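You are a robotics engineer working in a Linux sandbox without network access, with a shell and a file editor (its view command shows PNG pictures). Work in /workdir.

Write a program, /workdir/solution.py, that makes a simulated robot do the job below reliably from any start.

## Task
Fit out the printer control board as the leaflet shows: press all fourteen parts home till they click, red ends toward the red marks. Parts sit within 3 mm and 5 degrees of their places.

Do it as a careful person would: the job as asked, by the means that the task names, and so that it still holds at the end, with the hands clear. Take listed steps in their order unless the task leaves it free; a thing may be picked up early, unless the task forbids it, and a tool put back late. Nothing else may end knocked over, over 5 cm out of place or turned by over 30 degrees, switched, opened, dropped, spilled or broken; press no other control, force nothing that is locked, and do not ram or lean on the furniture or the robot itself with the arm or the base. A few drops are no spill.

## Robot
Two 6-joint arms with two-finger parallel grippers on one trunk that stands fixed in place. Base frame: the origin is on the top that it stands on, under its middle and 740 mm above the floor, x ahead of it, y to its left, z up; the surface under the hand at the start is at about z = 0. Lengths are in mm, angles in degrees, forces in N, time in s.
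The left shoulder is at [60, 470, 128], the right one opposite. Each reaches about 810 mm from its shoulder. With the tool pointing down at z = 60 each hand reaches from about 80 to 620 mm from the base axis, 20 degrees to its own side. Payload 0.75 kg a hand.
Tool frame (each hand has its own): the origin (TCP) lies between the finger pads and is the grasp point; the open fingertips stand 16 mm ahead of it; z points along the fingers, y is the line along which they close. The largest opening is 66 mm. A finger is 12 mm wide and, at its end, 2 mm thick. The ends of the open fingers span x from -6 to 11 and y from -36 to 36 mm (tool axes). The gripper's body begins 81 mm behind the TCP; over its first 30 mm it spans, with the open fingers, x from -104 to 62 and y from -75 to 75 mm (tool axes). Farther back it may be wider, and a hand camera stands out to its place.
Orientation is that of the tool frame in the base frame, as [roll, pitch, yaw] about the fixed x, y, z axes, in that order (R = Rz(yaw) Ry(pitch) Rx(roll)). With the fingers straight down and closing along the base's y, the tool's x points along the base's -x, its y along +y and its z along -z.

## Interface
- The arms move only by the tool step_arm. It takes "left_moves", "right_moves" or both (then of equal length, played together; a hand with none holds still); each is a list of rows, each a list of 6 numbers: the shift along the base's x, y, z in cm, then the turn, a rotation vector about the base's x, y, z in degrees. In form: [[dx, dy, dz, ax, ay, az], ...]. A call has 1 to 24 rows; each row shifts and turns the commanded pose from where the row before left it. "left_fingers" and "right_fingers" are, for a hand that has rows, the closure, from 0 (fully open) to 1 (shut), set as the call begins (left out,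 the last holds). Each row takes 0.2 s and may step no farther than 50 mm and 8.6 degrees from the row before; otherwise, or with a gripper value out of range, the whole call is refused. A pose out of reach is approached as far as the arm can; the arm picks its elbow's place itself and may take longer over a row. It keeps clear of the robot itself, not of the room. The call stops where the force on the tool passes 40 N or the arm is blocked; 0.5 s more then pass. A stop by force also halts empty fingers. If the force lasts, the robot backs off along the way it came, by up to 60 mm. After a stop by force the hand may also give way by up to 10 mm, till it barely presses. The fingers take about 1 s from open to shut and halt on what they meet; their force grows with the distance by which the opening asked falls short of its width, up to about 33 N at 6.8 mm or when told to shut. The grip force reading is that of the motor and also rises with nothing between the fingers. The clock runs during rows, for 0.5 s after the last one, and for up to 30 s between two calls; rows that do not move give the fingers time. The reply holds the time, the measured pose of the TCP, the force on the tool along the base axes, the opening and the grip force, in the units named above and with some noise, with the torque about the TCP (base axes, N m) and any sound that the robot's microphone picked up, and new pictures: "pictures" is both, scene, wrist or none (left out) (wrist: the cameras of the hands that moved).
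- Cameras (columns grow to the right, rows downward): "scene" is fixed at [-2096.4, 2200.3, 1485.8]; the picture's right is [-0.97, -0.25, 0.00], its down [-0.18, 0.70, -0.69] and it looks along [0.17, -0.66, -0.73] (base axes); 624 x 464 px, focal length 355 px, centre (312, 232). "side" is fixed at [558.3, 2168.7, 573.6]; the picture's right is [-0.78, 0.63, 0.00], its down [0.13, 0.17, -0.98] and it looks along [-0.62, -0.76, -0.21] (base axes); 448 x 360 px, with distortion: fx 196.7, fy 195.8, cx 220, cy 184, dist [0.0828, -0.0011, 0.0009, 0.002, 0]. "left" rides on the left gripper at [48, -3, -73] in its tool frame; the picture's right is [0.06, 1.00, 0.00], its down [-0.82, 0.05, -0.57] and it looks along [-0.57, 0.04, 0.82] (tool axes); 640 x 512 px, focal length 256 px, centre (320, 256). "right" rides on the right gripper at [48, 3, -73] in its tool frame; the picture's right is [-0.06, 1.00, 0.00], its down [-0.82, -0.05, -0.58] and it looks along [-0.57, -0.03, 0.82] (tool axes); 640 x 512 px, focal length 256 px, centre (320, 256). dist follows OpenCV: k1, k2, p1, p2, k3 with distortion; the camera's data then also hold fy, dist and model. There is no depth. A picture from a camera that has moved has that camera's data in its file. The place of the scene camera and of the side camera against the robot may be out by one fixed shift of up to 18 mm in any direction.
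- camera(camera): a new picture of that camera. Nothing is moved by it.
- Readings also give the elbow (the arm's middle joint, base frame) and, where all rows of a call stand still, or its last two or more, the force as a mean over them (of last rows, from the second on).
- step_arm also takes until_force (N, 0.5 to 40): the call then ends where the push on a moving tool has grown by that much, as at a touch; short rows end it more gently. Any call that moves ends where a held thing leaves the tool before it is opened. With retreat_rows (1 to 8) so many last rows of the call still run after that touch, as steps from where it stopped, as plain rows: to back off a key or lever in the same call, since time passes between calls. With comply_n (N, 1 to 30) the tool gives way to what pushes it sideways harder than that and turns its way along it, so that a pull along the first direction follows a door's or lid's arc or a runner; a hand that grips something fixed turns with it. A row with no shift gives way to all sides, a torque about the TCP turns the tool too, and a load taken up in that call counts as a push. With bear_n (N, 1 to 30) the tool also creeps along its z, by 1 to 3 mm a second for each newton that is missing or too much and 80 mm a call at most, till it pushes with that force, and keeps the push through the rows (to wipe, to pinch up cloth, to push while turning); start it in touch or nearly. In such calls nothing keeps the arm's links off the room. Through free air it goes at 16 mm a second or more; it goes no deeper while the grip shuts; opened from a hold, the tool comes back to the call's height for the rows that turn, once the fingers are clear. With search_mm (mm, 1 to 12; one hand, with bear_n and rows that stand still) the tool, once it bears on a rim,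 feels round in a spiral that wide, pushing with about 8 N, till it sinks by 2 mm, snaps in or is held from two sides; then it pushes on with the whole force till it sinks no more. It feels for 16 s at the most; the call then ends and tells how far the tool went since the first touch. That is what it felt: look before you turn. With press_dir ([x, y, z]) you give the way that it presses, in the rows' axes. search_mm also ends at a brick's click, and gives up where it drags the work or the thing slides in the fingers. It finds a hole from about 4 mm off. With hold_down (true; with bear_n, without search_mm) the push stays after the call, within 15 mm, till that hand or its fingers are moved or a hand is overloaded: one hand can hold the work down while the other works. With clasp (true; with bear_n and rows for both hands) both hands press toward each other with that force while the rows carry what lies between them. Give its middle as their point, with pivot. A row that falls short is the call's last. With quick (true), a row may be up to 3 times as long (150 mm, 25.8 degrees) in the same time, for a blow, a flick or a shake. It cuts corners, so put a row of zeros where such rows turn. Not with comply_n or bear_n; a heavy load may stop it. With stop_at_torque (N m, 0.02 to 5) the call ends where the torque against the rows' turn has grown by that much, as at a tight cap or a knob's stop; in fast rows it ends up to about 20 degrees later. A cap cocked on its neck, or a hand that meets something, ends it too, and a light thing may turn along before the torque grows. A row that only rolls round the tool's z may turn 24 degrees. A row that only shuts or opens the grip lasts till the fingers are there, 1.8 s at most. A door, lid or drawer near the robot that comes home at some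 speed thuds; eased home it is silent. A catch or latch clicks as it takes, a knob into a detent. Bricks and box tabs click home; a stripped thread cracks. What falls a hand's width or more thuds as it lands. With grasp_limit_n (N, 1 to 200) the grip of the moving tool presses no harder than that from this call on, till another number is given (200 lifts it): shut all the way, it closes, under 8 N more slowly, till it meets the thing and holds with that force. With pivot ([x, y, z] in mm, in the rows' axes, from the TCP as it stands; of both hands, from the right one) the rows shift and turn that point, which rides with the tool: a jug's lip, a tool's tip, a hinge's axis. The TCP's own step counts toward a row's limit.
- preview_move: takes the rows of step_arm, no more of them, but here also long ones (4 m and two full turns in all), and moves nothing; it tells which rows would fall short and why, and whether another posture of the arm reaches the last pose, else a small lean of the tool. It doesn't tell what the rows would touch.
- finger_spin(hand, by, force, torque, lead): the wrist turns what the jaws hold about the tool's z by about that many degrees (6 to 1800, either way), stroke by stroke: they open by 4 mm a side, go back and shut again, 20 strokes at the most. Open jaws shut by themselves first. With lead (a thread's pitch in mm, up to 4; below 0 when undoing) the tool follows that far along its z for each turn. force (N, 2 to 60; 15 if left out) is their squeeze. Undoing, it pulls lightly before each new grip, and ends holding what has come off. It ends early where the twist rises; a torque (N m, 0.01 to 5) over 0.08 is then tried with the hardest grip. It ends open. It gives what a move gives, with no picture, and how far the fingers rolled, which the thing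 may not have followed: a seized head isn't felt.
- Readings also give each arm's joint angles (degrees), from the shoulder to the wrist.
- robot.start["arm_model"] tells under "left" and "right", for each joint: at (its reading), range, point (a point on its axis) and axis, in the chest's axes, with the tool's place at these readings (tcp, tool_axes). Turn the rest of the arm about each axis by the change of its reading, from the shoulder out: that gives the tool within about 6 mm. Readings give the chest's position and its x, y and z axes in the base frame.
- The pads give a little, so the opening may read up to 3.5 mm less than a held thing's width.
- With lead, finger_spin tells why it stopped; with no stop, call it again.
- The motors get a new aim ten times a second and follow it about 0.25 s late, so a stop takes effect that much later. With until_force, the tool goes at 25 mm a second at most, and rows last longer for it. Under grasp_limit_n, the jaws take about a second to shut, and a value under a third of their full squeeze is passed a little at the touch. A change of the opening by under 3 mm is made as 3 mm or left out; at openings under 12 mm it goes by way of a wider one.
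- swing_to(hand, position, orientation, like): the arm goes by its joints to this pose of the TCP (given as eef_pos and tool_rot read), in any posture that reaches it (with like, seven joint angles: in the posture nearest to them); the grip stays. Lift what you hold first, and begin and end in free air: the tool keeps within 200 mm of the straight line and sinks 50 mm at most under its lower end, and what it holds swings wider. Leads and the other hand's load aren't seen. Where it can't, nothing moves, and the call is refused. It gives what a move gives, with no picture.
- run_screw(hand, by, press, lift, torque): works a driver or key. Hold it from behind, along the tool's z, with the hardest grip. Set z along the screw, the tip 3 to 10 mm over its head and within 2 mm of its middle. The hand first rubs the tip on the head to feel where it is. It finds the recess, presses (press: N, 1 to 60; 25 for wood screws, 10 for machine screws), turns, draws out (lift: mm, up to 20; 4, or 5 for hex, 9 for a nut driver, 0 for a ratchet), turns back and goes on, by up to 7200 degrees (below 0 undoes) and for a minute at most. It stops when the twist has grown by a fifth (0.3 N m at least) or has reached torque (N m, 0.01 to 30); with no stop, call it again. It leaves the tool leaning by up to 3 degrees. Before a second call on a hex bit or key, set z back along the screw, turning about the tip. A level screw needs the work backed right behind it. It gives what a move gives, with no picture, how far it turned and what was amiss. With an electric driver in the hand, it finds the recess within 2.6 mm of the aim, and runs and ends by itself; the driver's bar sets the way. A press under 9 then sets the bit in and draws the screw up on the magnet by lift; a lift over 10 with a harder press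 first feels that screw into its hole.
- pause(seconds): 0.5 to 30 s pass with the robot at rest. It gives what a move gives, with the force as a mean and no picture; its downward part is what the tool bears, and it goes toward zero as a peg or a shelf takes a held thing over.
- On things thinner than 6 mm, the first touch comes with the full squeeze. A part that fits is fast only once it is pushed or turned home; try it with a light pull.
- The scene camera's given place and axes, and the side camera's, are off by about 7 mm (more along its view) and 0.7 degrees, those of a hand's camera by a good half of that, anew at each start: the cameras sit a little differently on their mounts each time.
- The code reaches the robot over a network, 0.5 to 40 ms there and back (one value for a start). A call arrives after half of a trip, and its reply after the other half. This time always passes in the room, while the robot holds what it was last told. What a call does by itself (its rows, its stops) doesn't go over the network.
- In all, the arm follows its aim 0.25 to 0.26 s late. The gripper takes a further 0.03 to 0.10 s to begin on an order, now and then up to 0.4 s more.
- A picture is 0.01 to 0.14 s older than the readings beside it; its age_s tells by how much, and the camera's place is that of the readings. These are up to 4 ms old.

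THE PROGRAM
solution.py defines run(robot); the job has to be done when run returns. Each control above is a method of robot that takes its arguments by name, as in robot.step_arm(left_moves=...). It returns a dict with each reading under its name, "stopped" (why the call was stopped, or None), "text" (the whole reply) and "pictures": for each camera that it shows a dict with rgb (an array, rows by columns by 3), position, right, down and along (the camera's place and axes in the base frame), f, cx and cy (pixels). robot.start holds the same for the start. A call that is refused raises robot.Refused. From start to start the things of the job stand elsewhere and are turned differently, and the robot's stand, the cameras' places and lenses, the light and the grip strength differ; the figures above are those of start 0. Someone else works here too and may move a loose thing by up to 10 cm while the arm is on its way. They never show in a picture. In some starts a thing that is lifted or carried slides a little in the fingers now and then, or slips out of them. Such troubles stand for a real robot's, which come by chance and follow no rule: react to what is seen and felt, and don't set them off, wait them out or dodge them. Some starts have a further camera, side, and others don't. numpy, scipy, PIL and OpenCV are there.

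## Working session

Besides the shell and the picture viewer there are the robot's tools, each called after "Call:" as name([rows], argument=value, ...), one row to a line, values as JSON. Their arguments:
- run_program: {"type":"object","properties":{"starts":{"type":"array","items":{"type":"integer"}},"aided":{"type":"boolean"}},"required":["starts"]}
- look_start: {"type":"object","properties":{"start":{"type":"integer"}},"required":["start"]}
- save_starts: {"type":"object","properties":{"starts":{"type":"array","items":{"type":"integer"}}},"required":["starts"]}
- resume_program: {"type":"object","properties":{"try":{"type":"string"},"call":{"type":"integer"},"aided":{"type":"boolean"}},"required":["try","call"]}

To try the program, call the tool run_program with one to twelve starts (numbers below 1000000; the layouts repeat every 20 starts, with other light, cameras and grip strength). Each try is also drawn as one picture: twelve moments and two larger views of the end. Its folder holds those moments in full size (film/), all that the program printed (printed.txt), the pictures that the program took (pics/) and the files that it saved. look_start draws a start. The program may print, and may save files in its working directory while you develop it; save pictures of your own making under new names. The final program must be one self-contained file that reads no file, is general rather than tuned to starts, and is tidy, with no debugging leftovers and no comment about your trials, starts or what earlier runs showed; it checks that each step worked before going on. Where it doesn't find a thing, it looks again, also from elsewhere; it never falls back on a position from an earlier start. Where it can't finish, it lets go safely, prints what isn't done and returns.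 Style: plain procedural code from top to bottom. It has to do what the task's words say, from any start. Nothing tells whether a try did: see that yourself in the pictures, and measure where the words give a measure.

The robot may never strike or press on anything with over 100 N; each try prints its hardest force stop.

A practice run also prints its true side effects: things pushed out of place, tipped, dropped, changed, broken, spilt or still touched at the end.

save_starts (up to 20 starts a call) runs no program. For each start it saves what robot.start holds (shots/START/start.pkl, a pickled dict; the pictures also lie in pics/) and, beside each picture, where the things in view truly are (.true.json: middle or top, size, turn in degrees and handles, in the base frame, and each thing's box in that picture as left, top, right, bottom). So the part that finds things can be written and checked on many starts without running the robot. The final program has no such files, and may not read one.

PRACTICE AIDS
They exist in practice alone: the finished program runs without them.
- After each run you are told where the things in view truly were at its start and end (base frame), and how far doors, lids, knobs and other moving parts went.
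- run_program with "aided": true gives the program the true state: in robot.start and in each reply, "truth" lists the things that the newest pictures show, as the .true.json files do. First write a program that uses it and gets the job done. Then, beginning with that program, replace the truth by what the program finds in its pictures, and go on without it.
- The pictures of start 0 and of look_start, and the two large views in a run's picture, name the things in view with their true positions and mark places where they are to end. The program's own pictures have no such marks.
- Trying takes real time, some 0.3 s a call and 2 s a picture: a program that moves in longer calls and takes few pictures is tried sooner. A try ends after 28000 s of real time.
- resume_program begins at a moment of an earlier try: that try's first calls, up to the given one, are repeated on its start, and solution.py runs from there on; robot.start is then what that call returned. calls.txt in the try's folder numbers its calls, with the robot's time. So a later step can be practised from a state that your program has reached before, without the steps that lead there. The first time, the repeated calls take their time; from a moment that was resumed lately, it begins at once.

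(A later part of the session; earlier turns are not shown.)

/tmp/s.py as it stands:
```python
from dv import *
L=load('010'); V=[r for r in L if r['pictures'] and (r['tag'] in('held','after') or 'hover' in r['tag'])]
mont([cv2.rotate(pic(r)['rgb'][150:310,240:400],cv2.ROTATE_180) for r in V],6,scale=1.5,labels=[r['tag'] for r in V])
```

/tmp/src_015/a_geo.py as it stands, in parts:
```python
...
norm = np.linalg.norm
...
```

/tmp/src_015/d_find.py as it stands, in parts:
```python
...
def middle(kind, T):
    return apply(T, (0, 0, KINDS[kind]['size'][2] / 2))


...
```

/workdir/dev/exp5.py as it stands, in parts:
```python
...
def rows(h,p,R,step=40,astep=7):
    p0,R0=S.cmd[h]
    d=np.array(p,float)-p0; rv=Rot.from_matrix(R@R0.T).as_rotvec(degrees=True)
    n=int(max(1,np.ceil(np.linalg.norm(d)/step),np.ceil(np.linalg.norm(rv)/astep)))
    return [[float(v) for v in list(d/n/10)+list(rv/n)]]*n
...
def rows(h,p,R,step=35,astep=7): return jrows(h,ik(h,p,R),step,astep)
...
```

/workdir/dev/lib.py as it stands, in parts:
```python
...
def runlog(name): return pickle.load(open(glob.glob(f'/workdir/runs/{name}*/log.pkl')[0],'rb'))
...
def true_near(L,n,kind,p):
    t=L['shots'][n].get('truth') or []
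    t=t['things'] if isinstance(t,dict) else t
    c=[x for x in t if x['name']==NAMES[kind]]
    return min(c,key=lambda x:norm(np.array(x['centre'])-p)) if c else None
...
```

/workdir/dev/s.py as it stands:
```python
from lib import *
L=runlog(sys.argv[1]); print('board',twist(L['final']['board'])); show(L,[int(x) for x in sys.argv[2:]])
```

Call:
run_program(starts=[24,25,26,27,28,29,30,31], aided=true)

```text
start 24: the program ran to its end; ended at 1075 s after 343 calls; force stops 0; side effects: none; picture: runs/016_start24/film.png
truly, at the start (base frame, mm): stepper driver middle [245.0, 374.0, 14.0], turned -114.0 degrees; stepper driver middle [396.0, 249.0, 14.0], turned 38.0 degrees; stepper driver middle [468.0, -34.0, 14.0], turned -154.0 degrees; plug-in relay middle [318.0, 281.0, 17.0], turned 170.0 degrees; yellow fuse middle [412.0, -112.0, 8.0], turned -139.0 degrees; plug-in relay middle [407.0, 189.0, 17.0], turned 113.0 degrees; terminal block middle [293.0, -227.0, 12.0], turned -141.0 degrees; display module middle [458.0, 127.0, 10.0], turned -33.0 degrees; scrap tray middle [350.0, 383.0, 13.0], turned -90.0 degrees; leaflet middle [619.0, 48.0, 133.0], turned -90.0 degrees; worn gear middle [405.0, 538.0, 9.0], turned -90.0 degrees
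truly, at the end (base frame, mm): stepper driver middle [379.0, 47.0, 34.0], turned -90.0 degrees; stepper driver middle [379.0, 85.0, 34.0], turned -90.0 degrees; stepper driver middle [379.0, 9.0, 34.0], turned -90.0 degrees; terminal block middle [347.0, -36.0, 33.0], turned -90.0 degrees; processor module middle [343.0, 22.0, 28.0], turned -90.0 degrees; display module middle [303.0, 39.0, 29.0], turned -90.0 degrees; menu knob middle [303.0, -4.0, 37.0], turned 161.0 degrees; scrap tray middle [350.0, 383.0, 13.0], turned -90.0 degrees; cooling fan middle [380.0, 688.0, 7.0], turned -90.0 degrees
|0 unfit back unfit |8 stage |9 stage
cpu 160 pics 112 seated 14

start 25: the program ran to its end; ended at 1350 s after 412 calls; force stops 0; side effects: none; picture: runs/016_start25/film.png
truly, at the start (base frame, mm): stepper driver middle [244.0, -141.0, 14.0], turned -144.0 degrees; stepper driver middle [450.0, -28.0, 14.0], turned -115.0 degrees; stepper driver middle [414.0, 185.0, 14.0], turned -7.0 degrees; red fuse middle [411.0, -287.0, 5.0], turned 86.0 degrees; terminal block middle [342.0, -183.0, 14.0], turned 142.0 degrees; terminal block middle [444.0, -163.0, 14.0], turned -80.0 degrees; processor module middle [277.0, -322.0, 7.0], turned 48.0 degrees; display module middle [352.0, -308.0, 8.0], turned 86.0 degrees; worn gear middle [405.0, 438.0, 9.0], turned -90.0 degrees; leaflet middle [619.0, 468.0, 133.0], turned -90.0 degrees; cooling fan middle [380.0, 588.0, 7.0], turned -90.0 degrees; scrap tray middle [350.0, 283.0, 13.0], turned -90.0 degrees
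truly, at the end (base frame, mm): stepper driver middle [379.0, -53.0, 34.0], turned -90.0 degrees; stepper driver middle [379.0, -15.0, 34.0], turned -90.0 degrees; stepper driver middle [379.0, 23.0, 34.0], turned -90.0 degrees; stepper driver middle [379.0, -91.0, 34.0], turned -90.0 degrees; red fuse middle [341.0, 28.0, 31.0], turned 88.0 degrees; yellow fuse middle [307.0, 28.0, 31.0], turned 91.0 degrees; plug-in relay middle [335.0, -10.0, 37.0], turned 90.0 degrees; terminal block middle [385.0, -136.0, 33.0], turned 92.0 degrees; terminal block middle [309.0, -136.0, 33.0], turned 90.0 degrees; terminal block middle [347.0, -136.0, 33.0], turned -90.0 degrees; processor module middle [343.0, -78.0, 28.0], turned -90.0 degrees; display module middle [303.0, -60.0, 30.0], turned -90.0 degrees; menu knob middle [303.0, -104.0, 37.0], turned 72.0 degrees; scrap tray middle [350.0, 283.0, 13.0], turned -90.0 degrees; cooling fan middle [380.0, 588.0, 7.0], turned -90.0 degrees; leaflet middle [619.0, 468.0, 133.0], turned -90.0 degrees
|0 nopick gone |1 gone |8 stage |9 turned back turned stage noclick turned back turned |11 stage
cpu 204 pics 132 seated 14

start 26: the program ran to its end; ended at 1302 s after 416 calls; force stops 2, the hardest at 40 N; side effects: none; picture: runs/016_start26/film.png
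truly, at the start (base frame, mm): stepper driver middle [225.0, 211.0, 14.0], turned -4.0 degrees; stepper driver middle [367.0, 127.0, 14.0], turned -137.0 degrees; stepper driver middle [212.0, 137.0, 14.0], turned -112.0 degrees; stepper driver middle [169.0, 205.0, 14.0], turned 9.0 degrees; plug-in relay middle [322.0, 126.0, 17.0], turned -53.0 degrees; yellow fuse middle [337.0, 176.0, 5.0], turned 139.0 degrees; plug-in relay middle [482.0, 248.0, 15.0], turned -123.0 degrees; terminal block middle [380.0, -2.0, 14.0], turned -171.0 degrees; display module middle [140.0, 27.0, 10.0], turned -144.0 degrees; menu knob middle [418.0, -117.0, 10.0], turned 106.0 degrees; scrap tray middle [300.0, 333.0, 13.0], turned -90.0 degrees; new gear middle [165.0, 402.0, 9.0], turned -90.0 degrees; worn gear middle [355.0, 487.0, 9.0], turned -90.0 degrees
truly, at the end (base frame, mm): stepper driver middle [329.0, -41.0, 34.0], turned -90.0 degrees; stepper driver middle [329.0, 72.0, 34.0], turned -90.0 degrees; red fuse middle [291.0, 77.0, 31.0], turned -90.0 degrees; plug-in relay middle [285.0, 39.0, 37.0], turned 90.0 degrees; yellow fuse middle [257.0, 77.0, 31.0], turned 91.0 degrees; plug-in relay middle [253.0, 40.0, 37.0], turned -90.0 degrees; terminal block middle [259.0, -87.0, 33.0], turned -90.0 degrees; terminal block middle [335.0, -86.0, 33.0], turned 90.0 degrees; terminal block middle [297.0, -86.0, 33.0], turned 90.0 degrees; processor module middle [293.0, -29.0, 28.0], turned -90.0 degrees; display module middle [253.0, -11.0, 30.0], turned -90.0 degrees; scrap tray middle [300.0, 333.0, 13.0], turned -90.0 degrees; cooling fan middle [330.0, 638.0, 7.0], turned -90.0 degrees; leaflet middle [569.0, 518.0, 133.0], turned -90.0 degrees
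|1 noclick |2 turned back turned turned back turned |4 noclick noclick again noclick again noclick slid2 |5 slid2 |8 stage noclick turned back turned |9 stage unfit
cpu 187 pics 128 seated 14

start 27: the program ran to its end; ended at 1075 s after 328 calls; force stops 1, the hardest at 40 N; side effects: none; picture: runs/016_start27/film.png
truly, at the start (base frame, mm): stepper driver middle [330.0, 320.0, 14.0], turned -46.0 degrees; stepper driver middle [255.0, 205.0, 14.0], turned -168.0 degrees; stepper driver middle [472.0, 261.0, 14.0], turned 4.0 degrees; red fuse middle [266.0, -150.0, 4.0], turned -108.0 degrees; plug-in relay middle [437.0, 191.0, 17.0], turned 36.0 degrees; yellow fuse middle [356.0, -146.0, 4.0], turned 53.0 degrees; plug-in relay middle [343.0, 224.0, 17.0], turned 79.0 degrees; terminal block middle [403.0, 249.0, 14.0], turned 111.0 degrees; display module middle [468.0, 24.0, 10.0], turned -65.0 degrees; scrap tray middle [350.0, 433.0, 13.0], turned -90.0 degrees; leaflet middle [616.0, 111.0, 133.0], turned -90.0 degrees; new gear middle [215.0, 502.0, 9.0], turned -90.0 degrees; worn gear middle [405.0, 588.0, 9.0], turned -90.0 degrees
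truly, at the end (base frame, mm): stepper driver middle [379.0, 96.0, 34.0], turned -90.0 degrees; red fuse middle [341.0, 177.0, 31.0], turned -92.0 degrees; plug-in relay middle [335.0, 140.0, 37.0], turned 90.0 degrees; plug-in relay middle [303.0, 140.0, 37.0], turned 90.0 degrees; terminal block middle [347.0, 13.0, 33.0], turned -90.0 degrees; terminal block middle [385.0, 14.0, 33.0], turned 90.0 degrees; terminal block middle [309.0, 13.0, 33.0], turned 90.0 degrees; processor module middle [343.0, 71.0, 28.0], turned -90.0 degrees; display module middle [303.0, 89.0, 29.0], turned -90.0 degrees; menu knob middle [303.0, 46.0, 37.0], turned -82.0 degrees; scrap tray middle [350.0, 433.0, 13.0], turned -90.0 degrees; cooling fan middle [380.0, 738.0, 7.0], turned -90.0 degrees
|8 stage |11 noclick again
cpu 155 pics 103 seated 14

start 28: the program ran to its end; ended at 1071 s after 337 calls; force stops 0; side effects: none; picture: runs/016_start28/film.png
truly, at the start (base frame, mm): stepper driver middle [516.0, 231.0, 12.0], turned 51.0 degrees; stepper driver middle [373.0, 190.0, 14.0], turned -156.0 degrees; stepper driver middle [439.0, 28.0, 14.0], turned -29.0 degrees; stepper driver middle [248.0, 86.0, 14.0], turned -154.0 degrees; plug-in relay middle [339.0, 136.0, 10.0], turned -180.0 degrees; terminal block middle [311.0, -288.0, 12.0], turned 29.0 degrees; terminal block middle [463.0, -118.0, 14.0], turned 54.0 degrees; processor module middle [427.0, 233.0, 9.0], turned -106.0 degrees; display module middle [244.0, -62.0, 10.0], turned -20.0 degrees; scrap tray middle [350.0, 333.0, 13.0], turned -90.0 degrees; leaflet middle [623.0, -19.0, 133.0], turned -90.0 degrees; new gear middle [215.0, 403.0, 9.0], turned -90.0 degrees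; worn gear middle [405.0, 488.0, 9.0], turned -90.0 degrees
truly, at the end (base frame, mm): stepper driver middle [379.0, -41.0, 34.0], turned -90.0 degrees; stepper driver middle [379.0, 73.0, 34.0], turned -90.0 degrees; stepper driver middle [379.0, -3.0, 34.0], turned -90.0 degrees; red fuse middle [341.0, 77.0, 31.0], turned -90.0 degrees; plug-in relay middle [335.0, 40.0, 37.0], turned 90.0 degrees; yellow fuse middle [307.0, 78.0, 31.0], turned 88.0 degrees; plug-in relay middle [303.0, 40.0, 37.0], turned 92.0 degrees; terminal block middle [309.0, -86.0, 33.0], turned -90.0 degrees; terminal block middle [385.0, -86.0, 33.0], turned 90.0 degrees; terminal block middle [347.0, -86.0, 33.0], turned 90.0 degrees; processor module middle [343.0, -28.0, 28.0], turned -90.0 degrees; display module middle [303.0, -10.0, 29.0], turned -90.0 degrees; menu knob middle [303.0, -54.0, 37.0], turned 119.0 degrees; scrap tray middle [350.0, 333.0, 13.0], turned -90.0 degrees; cooling fan middle [380.0, 638.0, 7.0], turned -90.0 degrees; leaflet middle [618.0, 518.0, 133.0], turned -90.0 degrees
|6 nopick nopick nopick nopick |9 stage
cpu 165 pics 113 seated 14

start 29: the program ran to its end; ended at 1162 s after 351 calls; force stops 0; side effects: none; picture: runs/016_start29/film.png
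truly, at the start (base frame, mm): stepper driver middle [317.0, 234.0, 14.0], turned 94.0 degrees; stepper driver middle [449.0, -90.0, 14.0], turned 114.0 degrees; red fuse middle [212.0, -186.0, 5.0], turned -60.0 degrees; yellow fuse middle [382.0, 208.0, 5.0], turned 100.0 degrees; plug-in relay middle [259.0, 108.0, 17.0], turned 122.0 degrees; terminal block middle [477.0, 96.0, 14.0], turned 138.0 degrees; terminal block middle [350.0, -223.0, 7.0], turned 177.0 degrees; terminal block middle [382.0, -168.0, 9.0], turned -12.0 degrees; processor module middle [224.0, 228.0, 9.0], turned -68.0 degrees; display module middle [278.0, -253.0, 8.0], turned 99.0 degrees; menu knob middle [470.0, -9.0, 10.0], turned -61.0 degrees; leaflet middle [621.0, 57.0, 133.0], turned -90.0 degrees; scrap tray middle [350.0, 383.0, 13.0], turned -90.0 degrees
truly, at the end (base frame, mm): plug-in relay middle [335.0, 90.0, 37.0], turned -90.0 degrees; plug-in relay middle [303.0, 90.0, 37.0], turned -90.0 degrees; terminal block middle [309.0, -36.0, 33.0], turned -92.0 degrees; terminal block middle [347.0, -36.0, 33.0], turned -89.0 degrees; processor module middle [343.0, 21.0, 28.0], turned -90.0 degrees; display module middle [303.0, 40.0, 29.0], turned -90.0 degrees; scrap tray middle [350.0, 383.0, 13.0], turned -90.0 degrees; cooling fan middle [380.0, 688.0, 7.0], turned -90.0 degrees
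|8 stage |9 stage |13 gone stage
cpu 175 pics 116 seated 14

start 30: the program ran to its end; ended at 1021 s after 321 calls; force stops 0; side effects: none; picture: runs/016_start30/film.png
truly, at the start (base frame, mm): stepper driver middle [296.0, 223.0, 14.0], turned -79.0 degrees; stepper driver middle [462.0, 174.0, 14.0], turned -78.0 degrees; stepper driver middle [417.0, 293.0, 14.0], turned 90.0 degrees; stepper driver middle [435.0, 22.0, 14.0], turned 10.0 degrees; plug-in relay middle [259.0, 284.0, 17.0], turned 172.0 degrees; yellow fuse middle [248.0, -202.0, 4.0], turned -123.0 degrees; plug-in relay middle [432.0, -24.0, 17.0], turned -67.0 degrees; terminal block middle [216.0, 66.0, 14.0], turned -41.0 degrees; terminal block middle [235.0, 105.0, 14.0], turned 53.0 degrees; terminal block middle [397.0, -257.0, 12.0], turned -25.0 degrees; display module middle [378.0, 197.0, 10.0], turned -179.0 degrees; menu knob middle [219.0, -2.0, 10.0], turned 72.0 degrees; leaflet middle [605.0, 51.0, 133.0], turned -89.0 degrees; scrap tray middle [350.0, 383.0, 13.0], turned -90.0 degrees; new gear middle [215.0, 452.0, 9.0], turned -90.0 degrees
truly, at the end (base frame, mm): stepper driver middle [379.0, 47.0, 34.0], turned -90.0 degrees; stepper driver middle [379.0, 122.0, 34.0], turned -90.0 degrees; stepper driver middle [379.0, 9.0, 34.0], turned -90.0 degrees; stepper driver middle [379.0, 84.0, 34.0], turned -90.0 degrees; plug-in relay middle [335.0, 89.0, 37.0], turned -90.0 degrees; terminal block middle [385.0, -36.0, 33.0], turned -90.0 degrees; terminal block middle [347.0, -36.0, 33.0], turned 90.0 degrees; terminal block middle [309.0, -36.0, 33.0], turned -91.0 degrees; processor module middle [343.0, 22.0, 29.0], turned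 -90.0 degrees; display module middle [303.0, 39.0, 29.0], turned -90.0 degrees; menu knob middle [303.0, -5.0, 37.0], turned 66.0 degrees; scrap tray middle [350.0, 383.0, 13.0], turned -90.0 degrees; cooling fan middle [380.0, 688.0, 7.0], turned -90.0 degrees
|9 stage
cpu 151 pics 102 seated 14

start 31: the program ran to its end; ended at 1156 s after 354 calls; force stops 2, the hardest at 40 N; side effects: none; picture: runs/016_start31/film.png
truly, at the start (base frame, mm): stepper driver middle [435.0, -64.0, 14.0], turned 142.0 degrees; stepper driver middle [481.0, 173.0, 14.0], turned -56.0 degrees; red fuse middle [482.0, 121.0, 5.0], turned -53.0 degrees; yellow fuse middle [215.0, 237.0, 5.0], turned -19.0 degrees; plug-in relay middle [244.0, -12.0, 17.0], turned -175.0 degrees; terminal block middle [438.0, -238.0, 12.0], turned -13.0 degrees; terminal block middle [328.0, -81.0, 14.0], turned 65.0 degrees; terminal block middle [404.0, 215.0, 14.0], turned 65.0 degrees; processor module middle [335.0, 224.0, 9.0], turned -16.0 degrees; menu knob middle [464.0, 13.0, 10.0], turned -37.0 degrees; scrap tray middle [350.0, 383.0, 13.0], turned -90.0 degrees; leaflet middle [619.0, 48.0, 133.0], turned -90.0 degrees; new gear middle [215.0, 452.0, 9.0], turned -90.0 degrees; worn gear middle [405.0, 538.0, 9.0], turned -90.0 degrees
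truly, at the end (base frame, mm): stepper driver middle [379.0, 9.0, 34.0], turned -90.0 degrees; terminal block middle [347.0, -37.0, 33.0], turned -90.0 degrees; terminal block middle [309.0, -37.0, 33.0], turned 90.0 degrees; terminal block middle [385.0, -36.0, 33.0], turned 90.0 degrees; processor module middle [343.0, 21.0, 29.0], turned -90.0 degrees; menu knob middle [303.0, -5.0, 37.0], turned -27.0 degrees; scrap tray middle [350.0, 383.0, 13.0], turned -90.0 degrees; cooling fan middle [380.0, 688.0, 7.0], turned -90.0 degrees; leaflet middle [619.0, 568.0, 133.0], turned -90.0 degrees
|4 gone stage |8 stage |9 stage |11 noclick again noclick again noclick
cpu 185 pics 117 seated 14
```

```bash
cd /workdir; cat > dev/t_seated.py <<'EOF'
from lib import *
# true poses of the seated parts against their homes, per run
for name in sys.argv[1:]:
    L=runlog(name); B=L['final']['board']; rows=[]
    for i,(kind,home) in sorted(L['final']['seated'].items()):
        p=middle(kind,B@home); last=None
        for n,s in enumerate(L['shots']):
            if i not in s['state']['seated']: continue
            t=true_near(L,n,kind,p)
            if t and norm(np.array(t['centre'])-p)<13: last=t
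        if last: rows.append((i,kind,np.array(last['centre'])-middle(kind,home),last))
    c=np.median([r[2] for r in rows],0); c[2]=20; out=[]
    for i,kind,d,t in rows:
        yaw=0 if kind=='knob' else (t['yaw']+90+180)%360-180 if kind in('display','processor','driver') else (t['yaw']+90+90)%180-90
        if norm(d-c)>1.8 or abs(yaw)>2 or t['tilt']>2: out.append(f"{i} {kind} {(d-c).round(0)} yaw {yaw} tilt {t['tilt']}")
    print(name,len(L['final']['seated']),'seen',len(rows),*out,sep='  ')
EOF
./py dev/t_seated.py $(cd runs; ls -d 016*)
cat > dev/inc <<'EOF'
#!/bin/bash
# inc run_startN index : the trace of one socket
awk -v k="$2" '/====/{on=($3==k)} on' /workdir/runs/$1/trace.txt | sed -e 's/; the commanded pose is now the measured one//; s/(the readings are from after the stop)//; s/  */ /g' | cut -c1-170
EOF
chmod +x dev/inc; dev/inc 016_start24 0; dev/inc 016_start25 9; dev/inc 016_start26 2;  dev/inc 016_start26 4
```

```text
016_start24  14  seen  13  0 display [ 0. -1. -2.] yaw 0.0 tilt 1
016_start25  14  seen  13
016_start26  14  seen  13  1 processor [ 0. -1. -2.] yaw 0.0 tilt 1  8 yellow fuse [ 0. -1. -0.] yaw 1.0 tilt 3  9 red fuse [ 0. -1. -0.] yaw 0.0 tilt 3
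016_start27  14  seen  13  0 display [ 0. -1. -2.] yaw 0.0 tilt 1  1 processor [ 0. -1. -2.] yaw 0.0 tilt 1
016_start28  14  seen  13  8 yellow fuse [ 0.  0. -0.] yaw -2.0 tilt 3
016_start29  14  seen  13  1 processor [ 0. -1. -2.] yaw 0.0 tilt 1
016_start30  14  seen  13
016_start31  14  seen  13
[42/25] ==== 0 display
[46/27] examine left display [459.4 129.8 9. ] t11.1 -> display [459.2 130.5 10.8] t10.6
[46/27] pick left w 46 gap 61 tilt 2 cost 0.3 home tip [ 0. -0. 3.5]
[52/29] held fit 0.00 [] [-0. -0. -0.] tip [0. 0.7 2.8] gap 44.8
[54/30] held fit 0.00 match 0.70 turn 0 [-0. -0. -0.] tip [0. 0.7 2.8] gap 44.8
[54/30] BACK
[56/31] held fit 0.00 match 0.75 turn 0 [-0. -0. -0.] tip [0. 0.7 2.8] gap 44.8
[63/33] examine left display [459.2 130.5 10.8] t20.0 -> display [459.3 129.6 10.4] t11.3
[63/33] pick left w 46 gap 61 tilt 0 cost 0.3 home tip [0. 0. 3.5]
[67/35] held fit 0.47 [] [-0.4 0.6 0. ] tip [ 0.1 -0.6 2.3] gap 45.0
[69/36] held fit 0.55 match 0.69 turn 0 [-0.2 -0. -0.3] tip [ 0.1 -0.8 2.2] gap 45.0
[75/36] press True [ 0.6 0.2 4.5 0.1 -0.1 0.1] [ 0.3 0.2 -1. 0.3 -0.1 -0. ] 45.0
[236/83] ==== 9 red fuse
[240/85] examine right red fuse L [ 407.8 -286.4 2.3] t12.9 -> red fuse L [ 408.5 -285.9 3.1] t14.4
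[240/85] pick right w 19 gap 34 tilt 47 cost 7.3 home tip [-0. 0.9 13.5]
[246/87] held fit 0.00 [] [-0. 0. 0.] tip [ 0. 1.4 13. ] gap 17.9
[248/88] held fit 0.00 match 0.53 turn 6 [-0.3 -0.1 6. ] TURNED tip [ 0. 1.1 13.1] gap 17.9
[248/88] BACK
[250/89] held fit 0.00 match 0.78 turn 0 [-0. 0. -0.] TURNED tip [ 0. 1.1 13.1] gap 17.9
[260/91] examine right red fuse L [ 408.5 -285.9 3.1] t20.0 -> red fuse L [ 403.4 -284.2 3. ] t12.5
[260/91] pick right w 19 gap 34 tilt 1 cost 8.6 [225. 30. 3.1] tip [-0. -2.9 13.6]
[266/93] held fit 0.76 [] [-0. -0.3 -0. ] tip [-0. -2.9 13.9] gap 17.9
[268/94] held fit 0.76 match 0.61 turn 0 [ 0. -0. 0.] tip [-0. -2.9 13.9] gap 17.9
[277/96] examine left red fuse L [225. 30. 3.1] t20.0 -> red fuse L [227. 30.9 4.4] t13.9
[277/96] pick left w 19 gap 34 tilt 50 cost 5.8 home tip [-0. 1.1 13.5]
[283/98] held fit 0.68 [] [ 0.1 0.1 -0. ] tip [-0.2 1.6 13.3] gap 17.9
[285/99] held fit 0.81 [] [-0.2 -0.1 -0. ] tip [-0.5 1.4 13.4] gap 17.9
[291/99] press False [-0.6 0.4 7.6 -0.8 0.1 0.1] [ 0.9 -5.4 4.2 -4.1 -1.3 2.2] 17.9
[292/100] held fit 0.81 match 0.76 turn -10 [ -0.3 -0.1 -10. ] TURNED tip [-0.5 1.1 13.5] gap 17.9
[292/100] BACK
[294/101] held fit 0.81 match 0.74 turn 0 [-0. 0. 0.] TURNED tip [-0.5 1.1 13.5] gap 17.9
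[301/103] examine left red fuse L [227. 30.9 4.4] t20.0 -> red fuse L [226. 28.8 4. ] t13.1
[301/103] pick left w 19 gap 34 tilt 50 cost 6.7 home tip [-0. 1.1 13.5]
[307/105] held fit 0.82 [] [-0.6 -0.1 0. ] tip [-0.4 1.3 12.9] gap 17.9
[309/106] held fit 0.85 [] [ 0. 0.2 -0. ] tip [-0.5 1.4 13. ] gap 17.9
[319/106] press True [ 0.4 -1.5 8.9 -0.5 0.2 -0.1] [-0.2 -3.7 1.3 -1.8 2.8 -3.9] 17.9
[92/36] ==== 2 driver
[96/38] examine left driver [164.6 204.3 12.6] t11.4 -> driver [165.7 205.9 14.5] t10.5
[96/38] pick left w 10.1 gap 25.1 tilt 1 cost 0.4 home tip [-1. -0. 14.]
[100/40] held fit 0.87 [] [-0.4 -0.2 0. ] tip [-1.6 0.2 13.3] gap 9.0
[102/41] held fit 0.87 match 0.53 turn -8 [-0. 0. -8.] TURNED tip [-1.6 0.2 13.3] gap 8.8
[102/41] BACK
[104/42] held fit 0.87 match 0.51 turn 0 [-0.3 -0.1 0. ] TURNED tip [-1.9 0.2 13.2] gap 8.8
[110/44] examine left driver [165.7 205.9 14.5] t20.0 -> driver [165.7 207.5 13.5] t10.4
[110/44] pick left w 10.1 gap 25.1 tilt 1 cost 0.4 home tip [-1. -0. 14.]
[113/46] held fit 0.84 [] [ 0.3 -0.3 0. ] tip [-0.6 0.1 12.6] gap 8.8
[115/47] held fit 0.84 match 0.52 turn -8 [-0.3 -0.1 -8. ] TURNED tip [-0.8 0.1 12.5] gap 8.8
[115/47] BACK
[117/48] held fit 0.84 match 0.55 turn 0 [-0.3 -0.1 -0. ] TURNED tip [-1.1 0.1 12.4] gap 8.8
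[123/50] examine left driver [165.7 207.5 13.5] t20.0 -> driver [165.5 209. 13.4] t11.2
[123/50] pick left w 10.1 gap 25.1 tilt 8 cost 0.6 home tip [-1. -0. 14.7]
[126/52] held fit 0.97 [] [ 0.3 -0.5 0. ] tip [-1.8 0.1 13. ] gap 8.8
[128/53] held fit 0.97 match 0.58 turn 0 [0.3 0.1 0. ] tip [-1.6 0.1 13.1] gap 8.8
[136/53] press True [-0.1 -0.3 3.5 -0.4 0.1 -0.1] [-0.8 0.5 0.1 1.6 1.3 -0. ] 9.0
[161/58] ==== 4 driver
[163/60] examine left driver [209.1 134.9 12.6] t10.5 -> driver [210.3 137.2 14.6] t11.6
[163/60] pick left w 10.1 gap 25.1 tilt 1 cost 0.1 home tip [-1. -0. 14.]
[168/62] held fit 0.69 [] [ 0.2 -0. -0. ] tip [-0.3 -0.2 12.9] gap 8.8
[170/63] held fit 0.69 match 0.68 turn 0 [ 0. 0. -0.] tip [-0.3 -0.2 12.9] gap 8.8
[180/63] [] stopped in row 2 (left hand): the force on the tool passed its limit at 40 N 
[180/63] press False [-1.7 -2.6 1.4 -0.4 -0.4 0. ] [-1.6 -2.7 1.5 -0.3 -0.3 0. ] 8.8
[181/64] held fit 0.69 match 0.75 turn 0 [ 0. 0. -0.] tip [-0.3 -0.2 12.9] gap 8.8
[186/64] press False [-0.2 0.2 6.4 0.3 0.1 -0.1] [ 0.1 0.7 2.3 1.1 0.4 -0.2] 8.8
[190/64] press False [-0.2 -0.2 0.4 -0.1 0.1 0.1] [-0.6 0.4 -0. 0.4 0.5 0.5] 8.8
[191/64] [] stopped in row 2 (left hand): the force on the tool changed by as much as was asked; the commanded pose now lies on the row's line, as far along as the tool g
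[194/64] press False [-0.4 0.3 0.1 0.3 0.5 0.5] [-0.9 0.6 -0.3 1. 1. 0.9] 8.8
[195/64] [] stopped in row 2 (left hand): the force on the tool changed by as much as was asked; the commanded pose now lies on the row's line, as far along as the tool g
[196/65] held fit 0.69 match 0.73 turn 0 [ 0.9 -1.8 -0. ] SLID tip [-1.1 -0.2 11.1] gap 8.8
[206/65] press True [ 0.9 -0.1 1.7 -0.4 0.1 0. ] [0.3 0.2 0.5 1.4 1.5 0.1] 8.8
```

```bash
cd /workdir; ./py dev/s.py 016_start26 40 41 46 47 63 64 65 | cut -c1-130; cp /tmp/a.png /tmp/b.png; ./py dev/s.py 016_start25 87 88 99 100 106 | cut -c1-130; cp /tmp/a.png /tmp/c.png;  ./py dev/s.py 016_start24 29 30 35 36 | cut -c1-130; cat > dev/stack <<'EOF'
#!/usr/bin/env python3
import cv2,numpy as np,sys
ims=[cv2.imread(f'/tmp/{x}.png') for x in sys.argv[1:]]; w=max(i.shape[1] for i in ims)
cv2.imwrite('/tmp/a.png',np.vstack([np.pad(x,((0,0),(0,w-x.shape[1]),(0,0))) for x in ims]))
EOF
chmod +x dev/stack; dev/stack b c a; ./py - <<'EOF'
from lib import *
L=runlog('016_start26')
for p in L['plays'][170:207]:
    h='left' if 'left_moves' in p['args'] else 'right'; r=p['reply']
    print(p['call'],round(r['time'],1),{k:(len(v) if 'moves' in k else v) for k,v in p['args'].items() if k not in('pictures','press_dir')},r[h+'_eef_pos'],r[h+'_ft_force'],(r['stopped'] or '')[30:60])
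EOF
```

```text
board [293.07  -1.88  20.18   0.21  -0.08   0.86]
40 driver mine [165.4 204.8  14.7] tilt 1 true-mine [ 3.6  0.2 -0.7] tilt 1 yaw 10.0
41 driver mine [326.5  74.7  49.3] tilt 8 true-mine [ 2.5 -1.7 -3.3] tilt 1 yaw -90.0
46 driver mine [165.7 208.   13.8] tilt 1 true-mine [ 4.3 -0.   0.2] tilt 0 yaw 9.0
47 driver mine [326.4  74.4  50.5] tilt 8 true-mine [ 2.6 -1.4 -2.5] tilt 1 yaw -90.0
63 driver mine [327.5  -2.   50.7] tilt 0 true-mine [ 2.5 -0.  -2.7] tilt 1 yaw -90.0
64 driver mine [327.5  -3.6  48.6] tilt 0 true-mine [ 2.5  0.6 -2.6] tilt 1 yaw -90.0
65 driver mine [325.   -2.8  47.5] tilt 1 true-mine [ 3.   0.8 -2.5] tilt 2 yaw -91.0
board [342.13 -51.23  18.37   0.01   0.25  -0.35]
87 red fuse mine [ 409.3 -282.7    2.7] tilt 89 true-mine [-3.3 -0.3  3.3] tilt 90 yaw 87.0
88 red fuse mine [ 344.4 -157.1   71.4] tilt 57 true-mine [-3.4 -1.9 -0.4] tilt 62 yaw 104.0
99 red fuse mine [337.8  28.7  47.2] tilt 0 true-mine [ 3.2 -0.7 -1.2] tilt 3 yaw 90.0
100 red fuse mine [336.7  29.7  45. ] tilt 10 true-mine [ 0.3 -0.7  1. ] tilt 21 yaw 88.0
106 red fuse mine [339.1  26.8  46.3] tilt 0 true-mine [ 2.9 -1.8 -2.3] tilt 2 yaw 90.0
board [346.84  50.21  19.41   0.05  -0.04   0.27]
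29 display mine [459.  130.8  10.9] tilt 5 true-mine [-2.  -2.8 -0.9] tilt 0 yaw -33.0
30 display mine [305.8  41.4  46. ] tilt 0 true-mine [-1.8 -2.4 -0. ] tilt 5 yaw -90.0
35 display mine [459.2 129.7   9.7] tilt 1 true-mine [-1.2 -3.7  0.3] tilt 0 yaw -33.0
36 display mine [304.4  42.   44.9] tilt 0 true-mine [-2.4 -3.   0.1] tilt 1 yaw -90.0
171 607.1 {'left_moves': 5} [330.4, -6.8, 51.8] [-8.1, 16.4, 0.0] 
172 608.2 {'left_moves': 2} [331.1, -7.2, 52.5] [3.2, -1.6, -1.6] 
173 609.1 {'left_moves': 2} [331.5, -7.3, 52.9] [-0.2, 4.3, -2.9] 
174 610.0 {'left_moves': 2} [330.0, -15.2, 59.9] [6.9, -12.3, -2.4] 
175 611.0 {'left_moves': 2} [330.3, -11.7, 55.9] [-1.8, 3.0, 1.1] 
176 612.0 {'left_moves': 2} [329.6, -7.3, 53.5] [-7.2, 14.5, -0.9] 
177 613.5 {'left_moves': 5} [332.0, -7.2, 48.5] [0.5, 1.6, 5.2] 
178 614.4 {'left_moves': 2} [332.3, -7.0, 47.9] [-1.9, 6.9, 7.6] 
179 615.3 {'left_moves': 2} [332.4, -7.0, 47.8] [4.8, -2.8, 14.2] 
180 620.7 {'left_moves': 2, 'bear_n': 24, 'search_mm': 3} [332.3, -6.9, 47.9] [7.0, -13.2, 6.3] the force on the tool passed i
181 623.4 {'left_moves': 11} [331.2, -9.4, 59.9] [2.6, -4.1, 3.8] 
182 626.2 {'left_moves': 4} [330.0, -9.5, 53.4] [1.9, -3.2, 4.8] 
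183 627.2 {'left_moves': 2} [329.9, -10.4, 54.0] [9.0, -17.2, -0.9] 
184 628.1 {'left_moves': 2} [330.5, -10.1, 55.8] [9.3, -18.3, -0.9] 
185 629.8 {'left_moves': 6} [330.7, -9.9, 52.9] [-1.1, 0.1, 8.9] 
186 637.4 {'left_moves': 2, 'bear_n': 24, 'search_mm': 2} [330.2, -9.9, 48.9] [-0.8, 1.7, 1.8] it sank and bears again, or is
187 638.5 {'left_moves': 2, 'left_fingers': 0.7712121212121212} [330.2, -9.8, 48.9] [1.3, -2.9, 0.6] 
188 639.5 {'left_moves': 2} [330.6, -9.2, 47.0] [-9.2, 16.7, -1.1] 
189 640.6 {'left_moves': 2, 'left_fingers': 1.0} [330.7, -9.6, 46.9] [-8.2, 15.7, 0.0] 
190 657.9 {'left_moves': 2, 'bear_n': 29, 'search_mm': 1} [330.9, -10.0, 46.6] [-4.1, 10.8, 11.1] 
191 658.8 {'left_moves': 10, 'until_force': 0.5} [330.7, -10.1, 46.8] [-0.7, 0.5, 2.2] the force on the tool changed 
192 659.7 {'left_moves': 2, 'left_fingers': 0.7712121212121212} [330.7, -10.0, 46.8] [1.7, -3.4, 0.7] 
193 660.8 {'left_moves': 2, 'left_fingers': 1.0} [330.7, -9.9, 46.7] [0.0, -0.6, 0.7] 
194 678.1 {'left_moves': 2, 'bear_n': 29, 'search_mm': 1} [330.9, -9.8, 46.5] [-8.2, 18.6, 11.1] 
195 679.1 {'left_moves': 10, 'until_force': 0.5} [331.0, -10.0, 49.8] [-7.4, 14.4, -2.9] the force on the tool changed 
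196 681.8 {'left_moves': 11} [329.7, -8.7, 56.9] [2.1, -3.8, 4.7] 
197 684.7 {'left_moves': 4} [330.7, -10.3, 52.6] [5.2, -9.5, -1.7] 
198 685.6 {'left_moves': 2} [330.4, -9.9, 52.2] [9.8, -19.7, 0.3] 
199 686.6 {'left_moves': 2} [330.7, -11.2, 52.3] [10.3, -18.5, -0.2] 
200 687.5 {'left_moves': 2} [330.5, -9.2, 53.2] [1.7, -2.8, -4.4] 
201 688.4 {'left_moves': 2} [332.3, -9.0, 53.5] [3.5, -8.0, -2.3] 
202 689.3 {'left_moves': 2} [332.1, -10.6, 53.7] [7.7, -15.9, -1.4] 
203 690.9 {'left_moves': 5} [331.8, -10.6, 50.7] [5.5, -9.3, 15.4] 
204 691.8 {'left_moves': 2} [330.7, -9.9, 48.7] [7.1, -9.5, 5.6] 
205 692.7 {'left_moves': 2} [330.5, -9.8, 46.5] [-2.4, 2.8, 4.5] 
206 702.2 {'left_moves': 2, 'bear_n': 24, 'search_mm': 3} [330.3, -9.3, 45.8] [1.5, -2.4, 0.2] it sank and bears again, or is
207 703.3 {'left_moves': 2, 'left_fingers': 0.7560606060606061} [330.4, -9.3, 45.9] [-2.9, 6.8, -2.2] 
```

View /tmp/a.png

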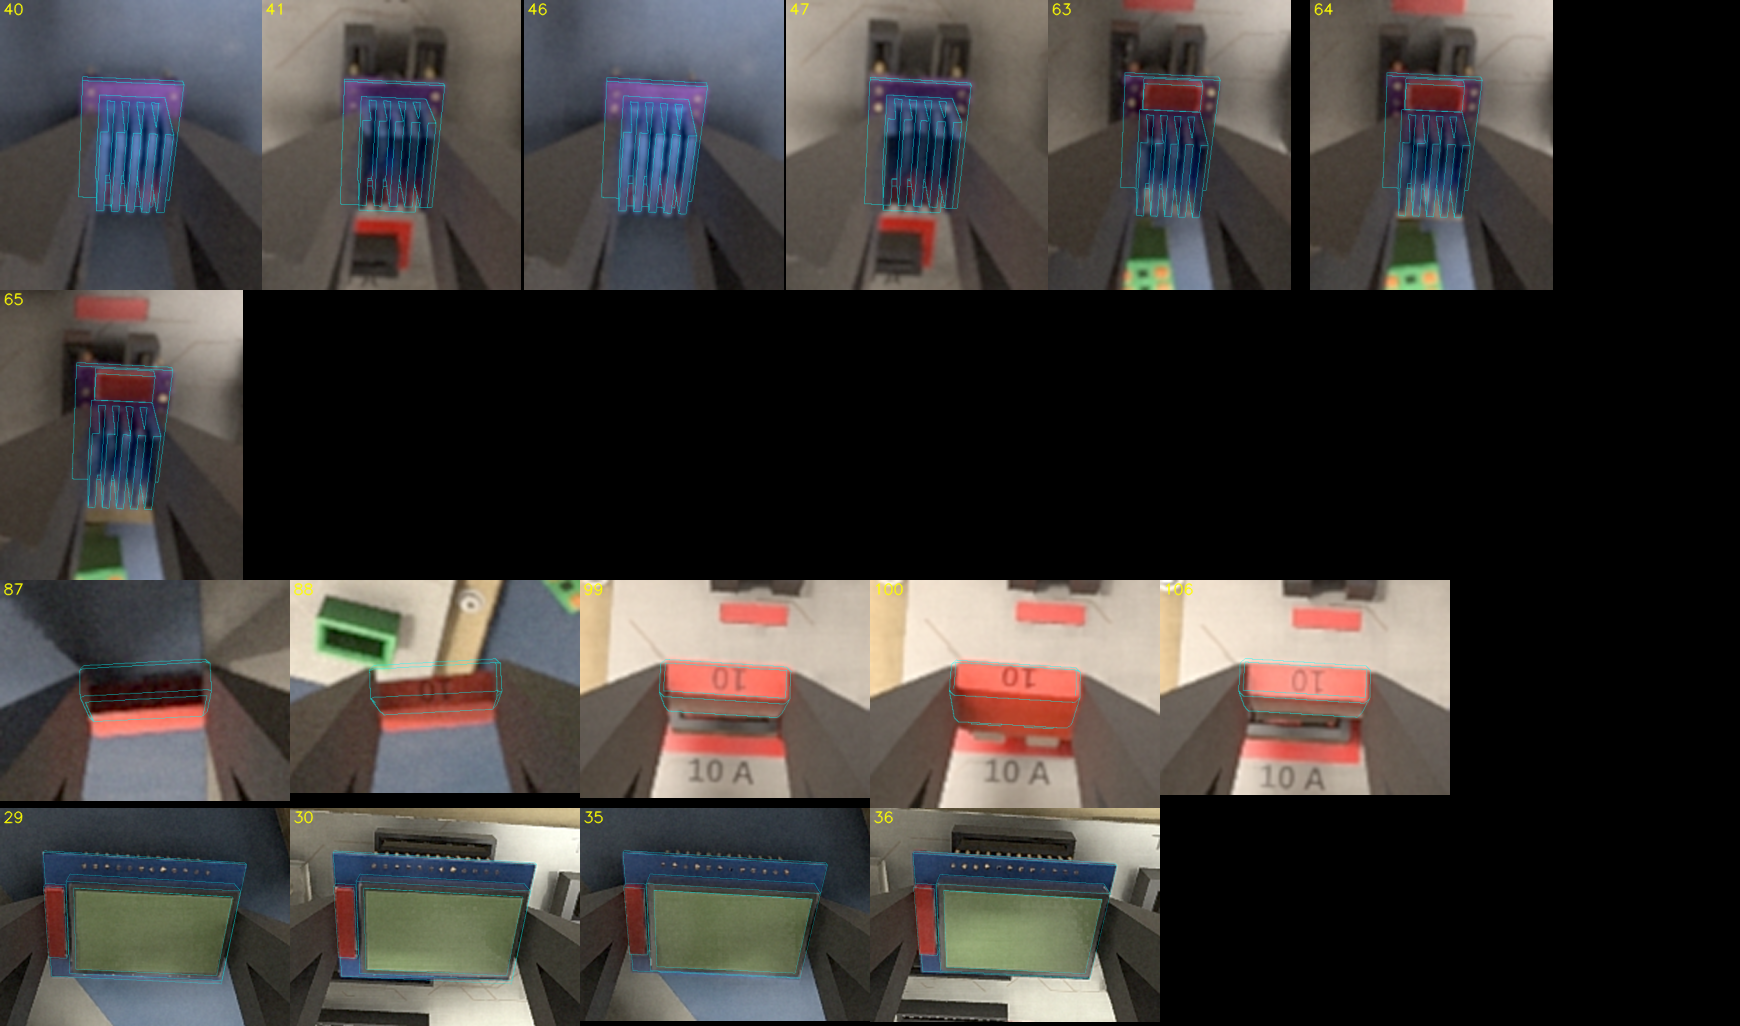

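```bash
cd /workdir; dev/inc 016_start26 1 | tail -4; dev/inc 016_start26 8 | tail -12; dev/inc 016_start27 11 | tail -5; dev/inc 016_start28 6; dev/inc 016_start31 11; dev/inc 016_start25 0 | head -5;  dev/inc 016_start31 4 | head -5; dev/inc 016_start26 9 | head -6
```

```text
[79/35] [] stopped in row 2 (left hand): the force on the tool passed its limit at 40 N 
[79/35] press False [ 0.2 -0.8 4.5 0.4 0.1 -0. ] [ 1. -0.4 4.2 0.6 -0.2 -0.1] 51.5
[80/36] held fit 0.60 match 0.87 turn 0 [-0.2 0.2 0. ] tip [-0.5 0.7 3.1] gap 51.5
[90/36] press True [ 0.7 -0.3 4.1 0.1 -0.1 0.2] [ 0.8 -0.7 -1.6 0.8 -1.2 -0. ] 51.5
[282/87] pick left w 19 gap 34 tilt 50 cost 3.4 home tip [-0. 1.1 13.5]
[288/89] held fit 0.65 [] [-0.5 -0.1 -0. ] tip [-0.1 1.1 13.1] gap 17.8
[290/90] held fit 0.81 match 0.70 turn 0 [ 0. 0.1 -0. ] tip [-0.3 1.2 13.2] gap 17.8
[293/90] press False [-0.4 0.1 8. -0.2 0.1 -0. ] [-0.7 -5.6 2.6 -2.1 2.2 -0.6] 18.0
[294/91] held fit 0.81 match 0.80 turn -20 [ -0.4 -1.3 -20. ] TURNED tip [-0.3 -0.1 12.8] gap 18.0
[294/91] BACK
[296/92] held fit 0.81 match 0.58 turn 0 [-0. -0. 0.] TURNED tip [-0.3 -0.1 12.8] gap 17.8
[302/94] examine left yellow fuse L [165.1 91.7 4.7] t20.0 -> yellow fuse L [165.6 91.6 5. ] t12.6
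[302/94] pick left w 19 gap 34 tilt 50 cost 3.2 home tip [ 0. 1.1 13.5]
[308/96] held fit 0.69 [] [-0.5 -0. -0. ] tip [-0. 0.9 13.3] gap 17.8
[310/97] held fit 0.71 match 0.67 turn 0 [0.1 0.2 0. ] tip [-0.2 1.1 13.4] gap 17.8
[314/97] press True [-0.3 -0.5 8.9 -0.2 0.3 0.4] [-1.2 1.1 1.2 -3.1 1.3 0.8] 17.8
[275/91] held fit 0.59 [] [ 0.6 -0.3 -0. ] tip [-0. -0.6 14.3] gap 15.8
[277/92] held fit 0.59 match 0.77 turn 0 [0. 0. 0.] tip [-0. -0.6 14.3] gap 15.8
[286/92] [] stopped in row 2 (left hand): the force on the tool passed its limit at 40 N 
[286/92] press False [ 0.5 0.1 4.8 -0. -0.1 0. ] [-0.6 -0.4 -0.3 0.3 -0.2 -0.1] 15.8
[290/92] press True [ 0. -0.2 0.3 0.3 -0.3 -0.1] [-0.6 -0.7 -1.1 -1.4 2.3 0.3] 15.8
[155/55] ==== 6 relay
[157/57] examine left relay L [337.8 140.5 7. ] t11.3 -> relay L [338.3 140.1 8.3] t12.4
[157/57] pick left w 22 gap 37 tilt 50 cost 3.5 home tip [-0. 0. 16.]
[158/58] NOPICK [18.8, 66.0, 66.0, 37.0]
[161/60] examine left relay L [338.3 140.1 8.3] t12.4 -> relay L [338. 140. 7.7] t12.2
[161/60] pick left w 22 gap 37 tilt 50 cost 3.6 home tip [-0. 0. 16.]
[163/61] NOPICK [66.0, 66.0, 37.0, 37.0]
[165/63] examine left relay L [338. 140. 7.7] t12.2 -> relay L [338.5 140.2 8.6] t12.5
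[165/63] pick left w 22 gap 37 tilt 50 cost 3.6 home tip [-0. 0. 16.]
[167/64] NOPICK [66.0, 66.0, 37.0, 37.0]
[170/66] examine left relay L [338.5 140.2 8.6] t12.5 -> relay L [338.3 140.1 8.4] t12.2
[170/66] pick left w 22 gap 37 tilt 50 cost 4.7 home tip [-0. 0. 16.]
[172/67] NOPICK [66.0, 66.0, 37.0, 37.0]
[175/69] examine left relay L [338.3 140.1 8.4] t12.2 -> relay L [338.1 139.9 8.2] t11.9
[175/69] pick left w 22 gap 37 tilt 50 cost 4.3 home tip [ 0. -0. 16.]
[179/71] held fit 0.57 [] [-0.1 -0. 0.1] tip [-0.1 -1.7 16.2] gap 20.8
[181/72] held fit 0.66 match 0.77 turn 0 [ 0.2 0.5 -0.2] tip [-0. -1.2 16.5] gap 20.8
[191/72] press True [ 0.2 0. 7.6 0.4 -0.1 -0. ] [ 0. -0.8 0.4 -1.2 1. -0.3] 20.8
[287/100] ==== 11 terminal
[289/102] examine left terminal [399.4 216. 12.9] t10.2 -> terminal [399.4 216.2 13.9] t10.6
[289/102] pick left w 14 gap 29 tilt 16 cost 1.1 home tip [ 0. 0. 14.]
[293/104] held fit 0.48 [] [ 0.1 0.1 -0. ] tip [ 0.1 -0. 13.9] gap 12.9
[295/105] held fit 0.56 match 0.72 turn 0 [-0. 0.1 -0.1] tip [ 0.1 0. 14.1] gap 12.9
[303/105] [] stopped in row 2 (left hand): the force on the tool passed its limit at 40 N 
[303/105] press False [-0.4 0.2 4.6 -0. 0.2 -0.3] [-0.6 -0.7 0.4 0.1 0.1 -0.4] 12.9
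[308/105] press False [ 0.3 -0.3 2.4 -0.1 -0. -0.1] [-0.8 -1.1 1.6 -1.4 2. 0.5] 12.9
[309/105] [] stopped in row 2 (left hand): the force on the tool changed by as much as was asked; the commanded pose now lies on the row's line, as far along as the tool 
[315/105] press False [-0.1 -0.6 1. -0.2 0.1 0.2] [-0.8 -1. 0.6 -1.4 1.5 0.3] 12.9
[316/105] [] stopped in row 2 (left hand): the force on the tool changed by as much as was asked; the commanded pose now lies on the row's line, as far along as the tool 
[317/106] held fit 0.56 match 0.66 turn 0 [ 0.3 0.1 -0. ] tip [-0.1 0. 14.3] gap 12.9
[324/106] press True [-0.6 -0.1 6.5 -0.2 0.3 -0.2] [-0.4 -0.3 -0.8 -1.1 1.7 -0.6] 12.9
[42/25] ==== 0 display
[45/27] examine right display [ 349.1 -307.1 7.3] t10.9 -> display [ 349.5 -306.9 6.4] t11.0
[45/27] pick right w 46 gap 61 tilt 0 cost 0.4 home tip [0. 0. 3.5]
[46/28] NOPICK [66.1, 66.1, 66.1, 61.2]
[48/30] examine right display [ 349.5 -306.9 6.4] t11.0 -> None
[113/46] ==== 4 driver
[118/48] examine right driver [432.8 -62.3 12. ] t8.2 -> None
[122/51] examine right driver [487.7 -90.7 12. ] t8.2 -> driver [487.9 -90. 12.5] t10.2
[122/51] pick right w 10.1 gap 25.1 tilt 8 cost 3.2 [120. 60. 10.9] tip [-1. 0. 14.7]
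[125/53] held fit 0.60 [] [-0.6 -0.2 -0. ] tip [-1.9 0. 13.3] gap 8.7
[316/97] ==== 9 red fuse
[320/99] examine right red fuse L [ 122. -134.8 4.1] t12.4 -> red fuse L [ 121.4 -135.3 4.3] t13.6
[320/99] pick right w 19 gap 34 tilt 0 cost 6.9 [180. 30. 4.9] tip [-0. -2.8 13.5]
[324/101] held fit 0.00 [] [-0. 0. -0.] tip [-0. -1.3 13.6] gap 18.0
[326/102] held fit 0.00 match 0.49 turn 0 [-0. 0. -0.] tip [-0. -1.3 13.6] gap 18.0
[335/104] examine left red fuse L [180. 30. 4.9] t20.0 -> red fuse L [179.1 25.4 5. ] t12.4
```

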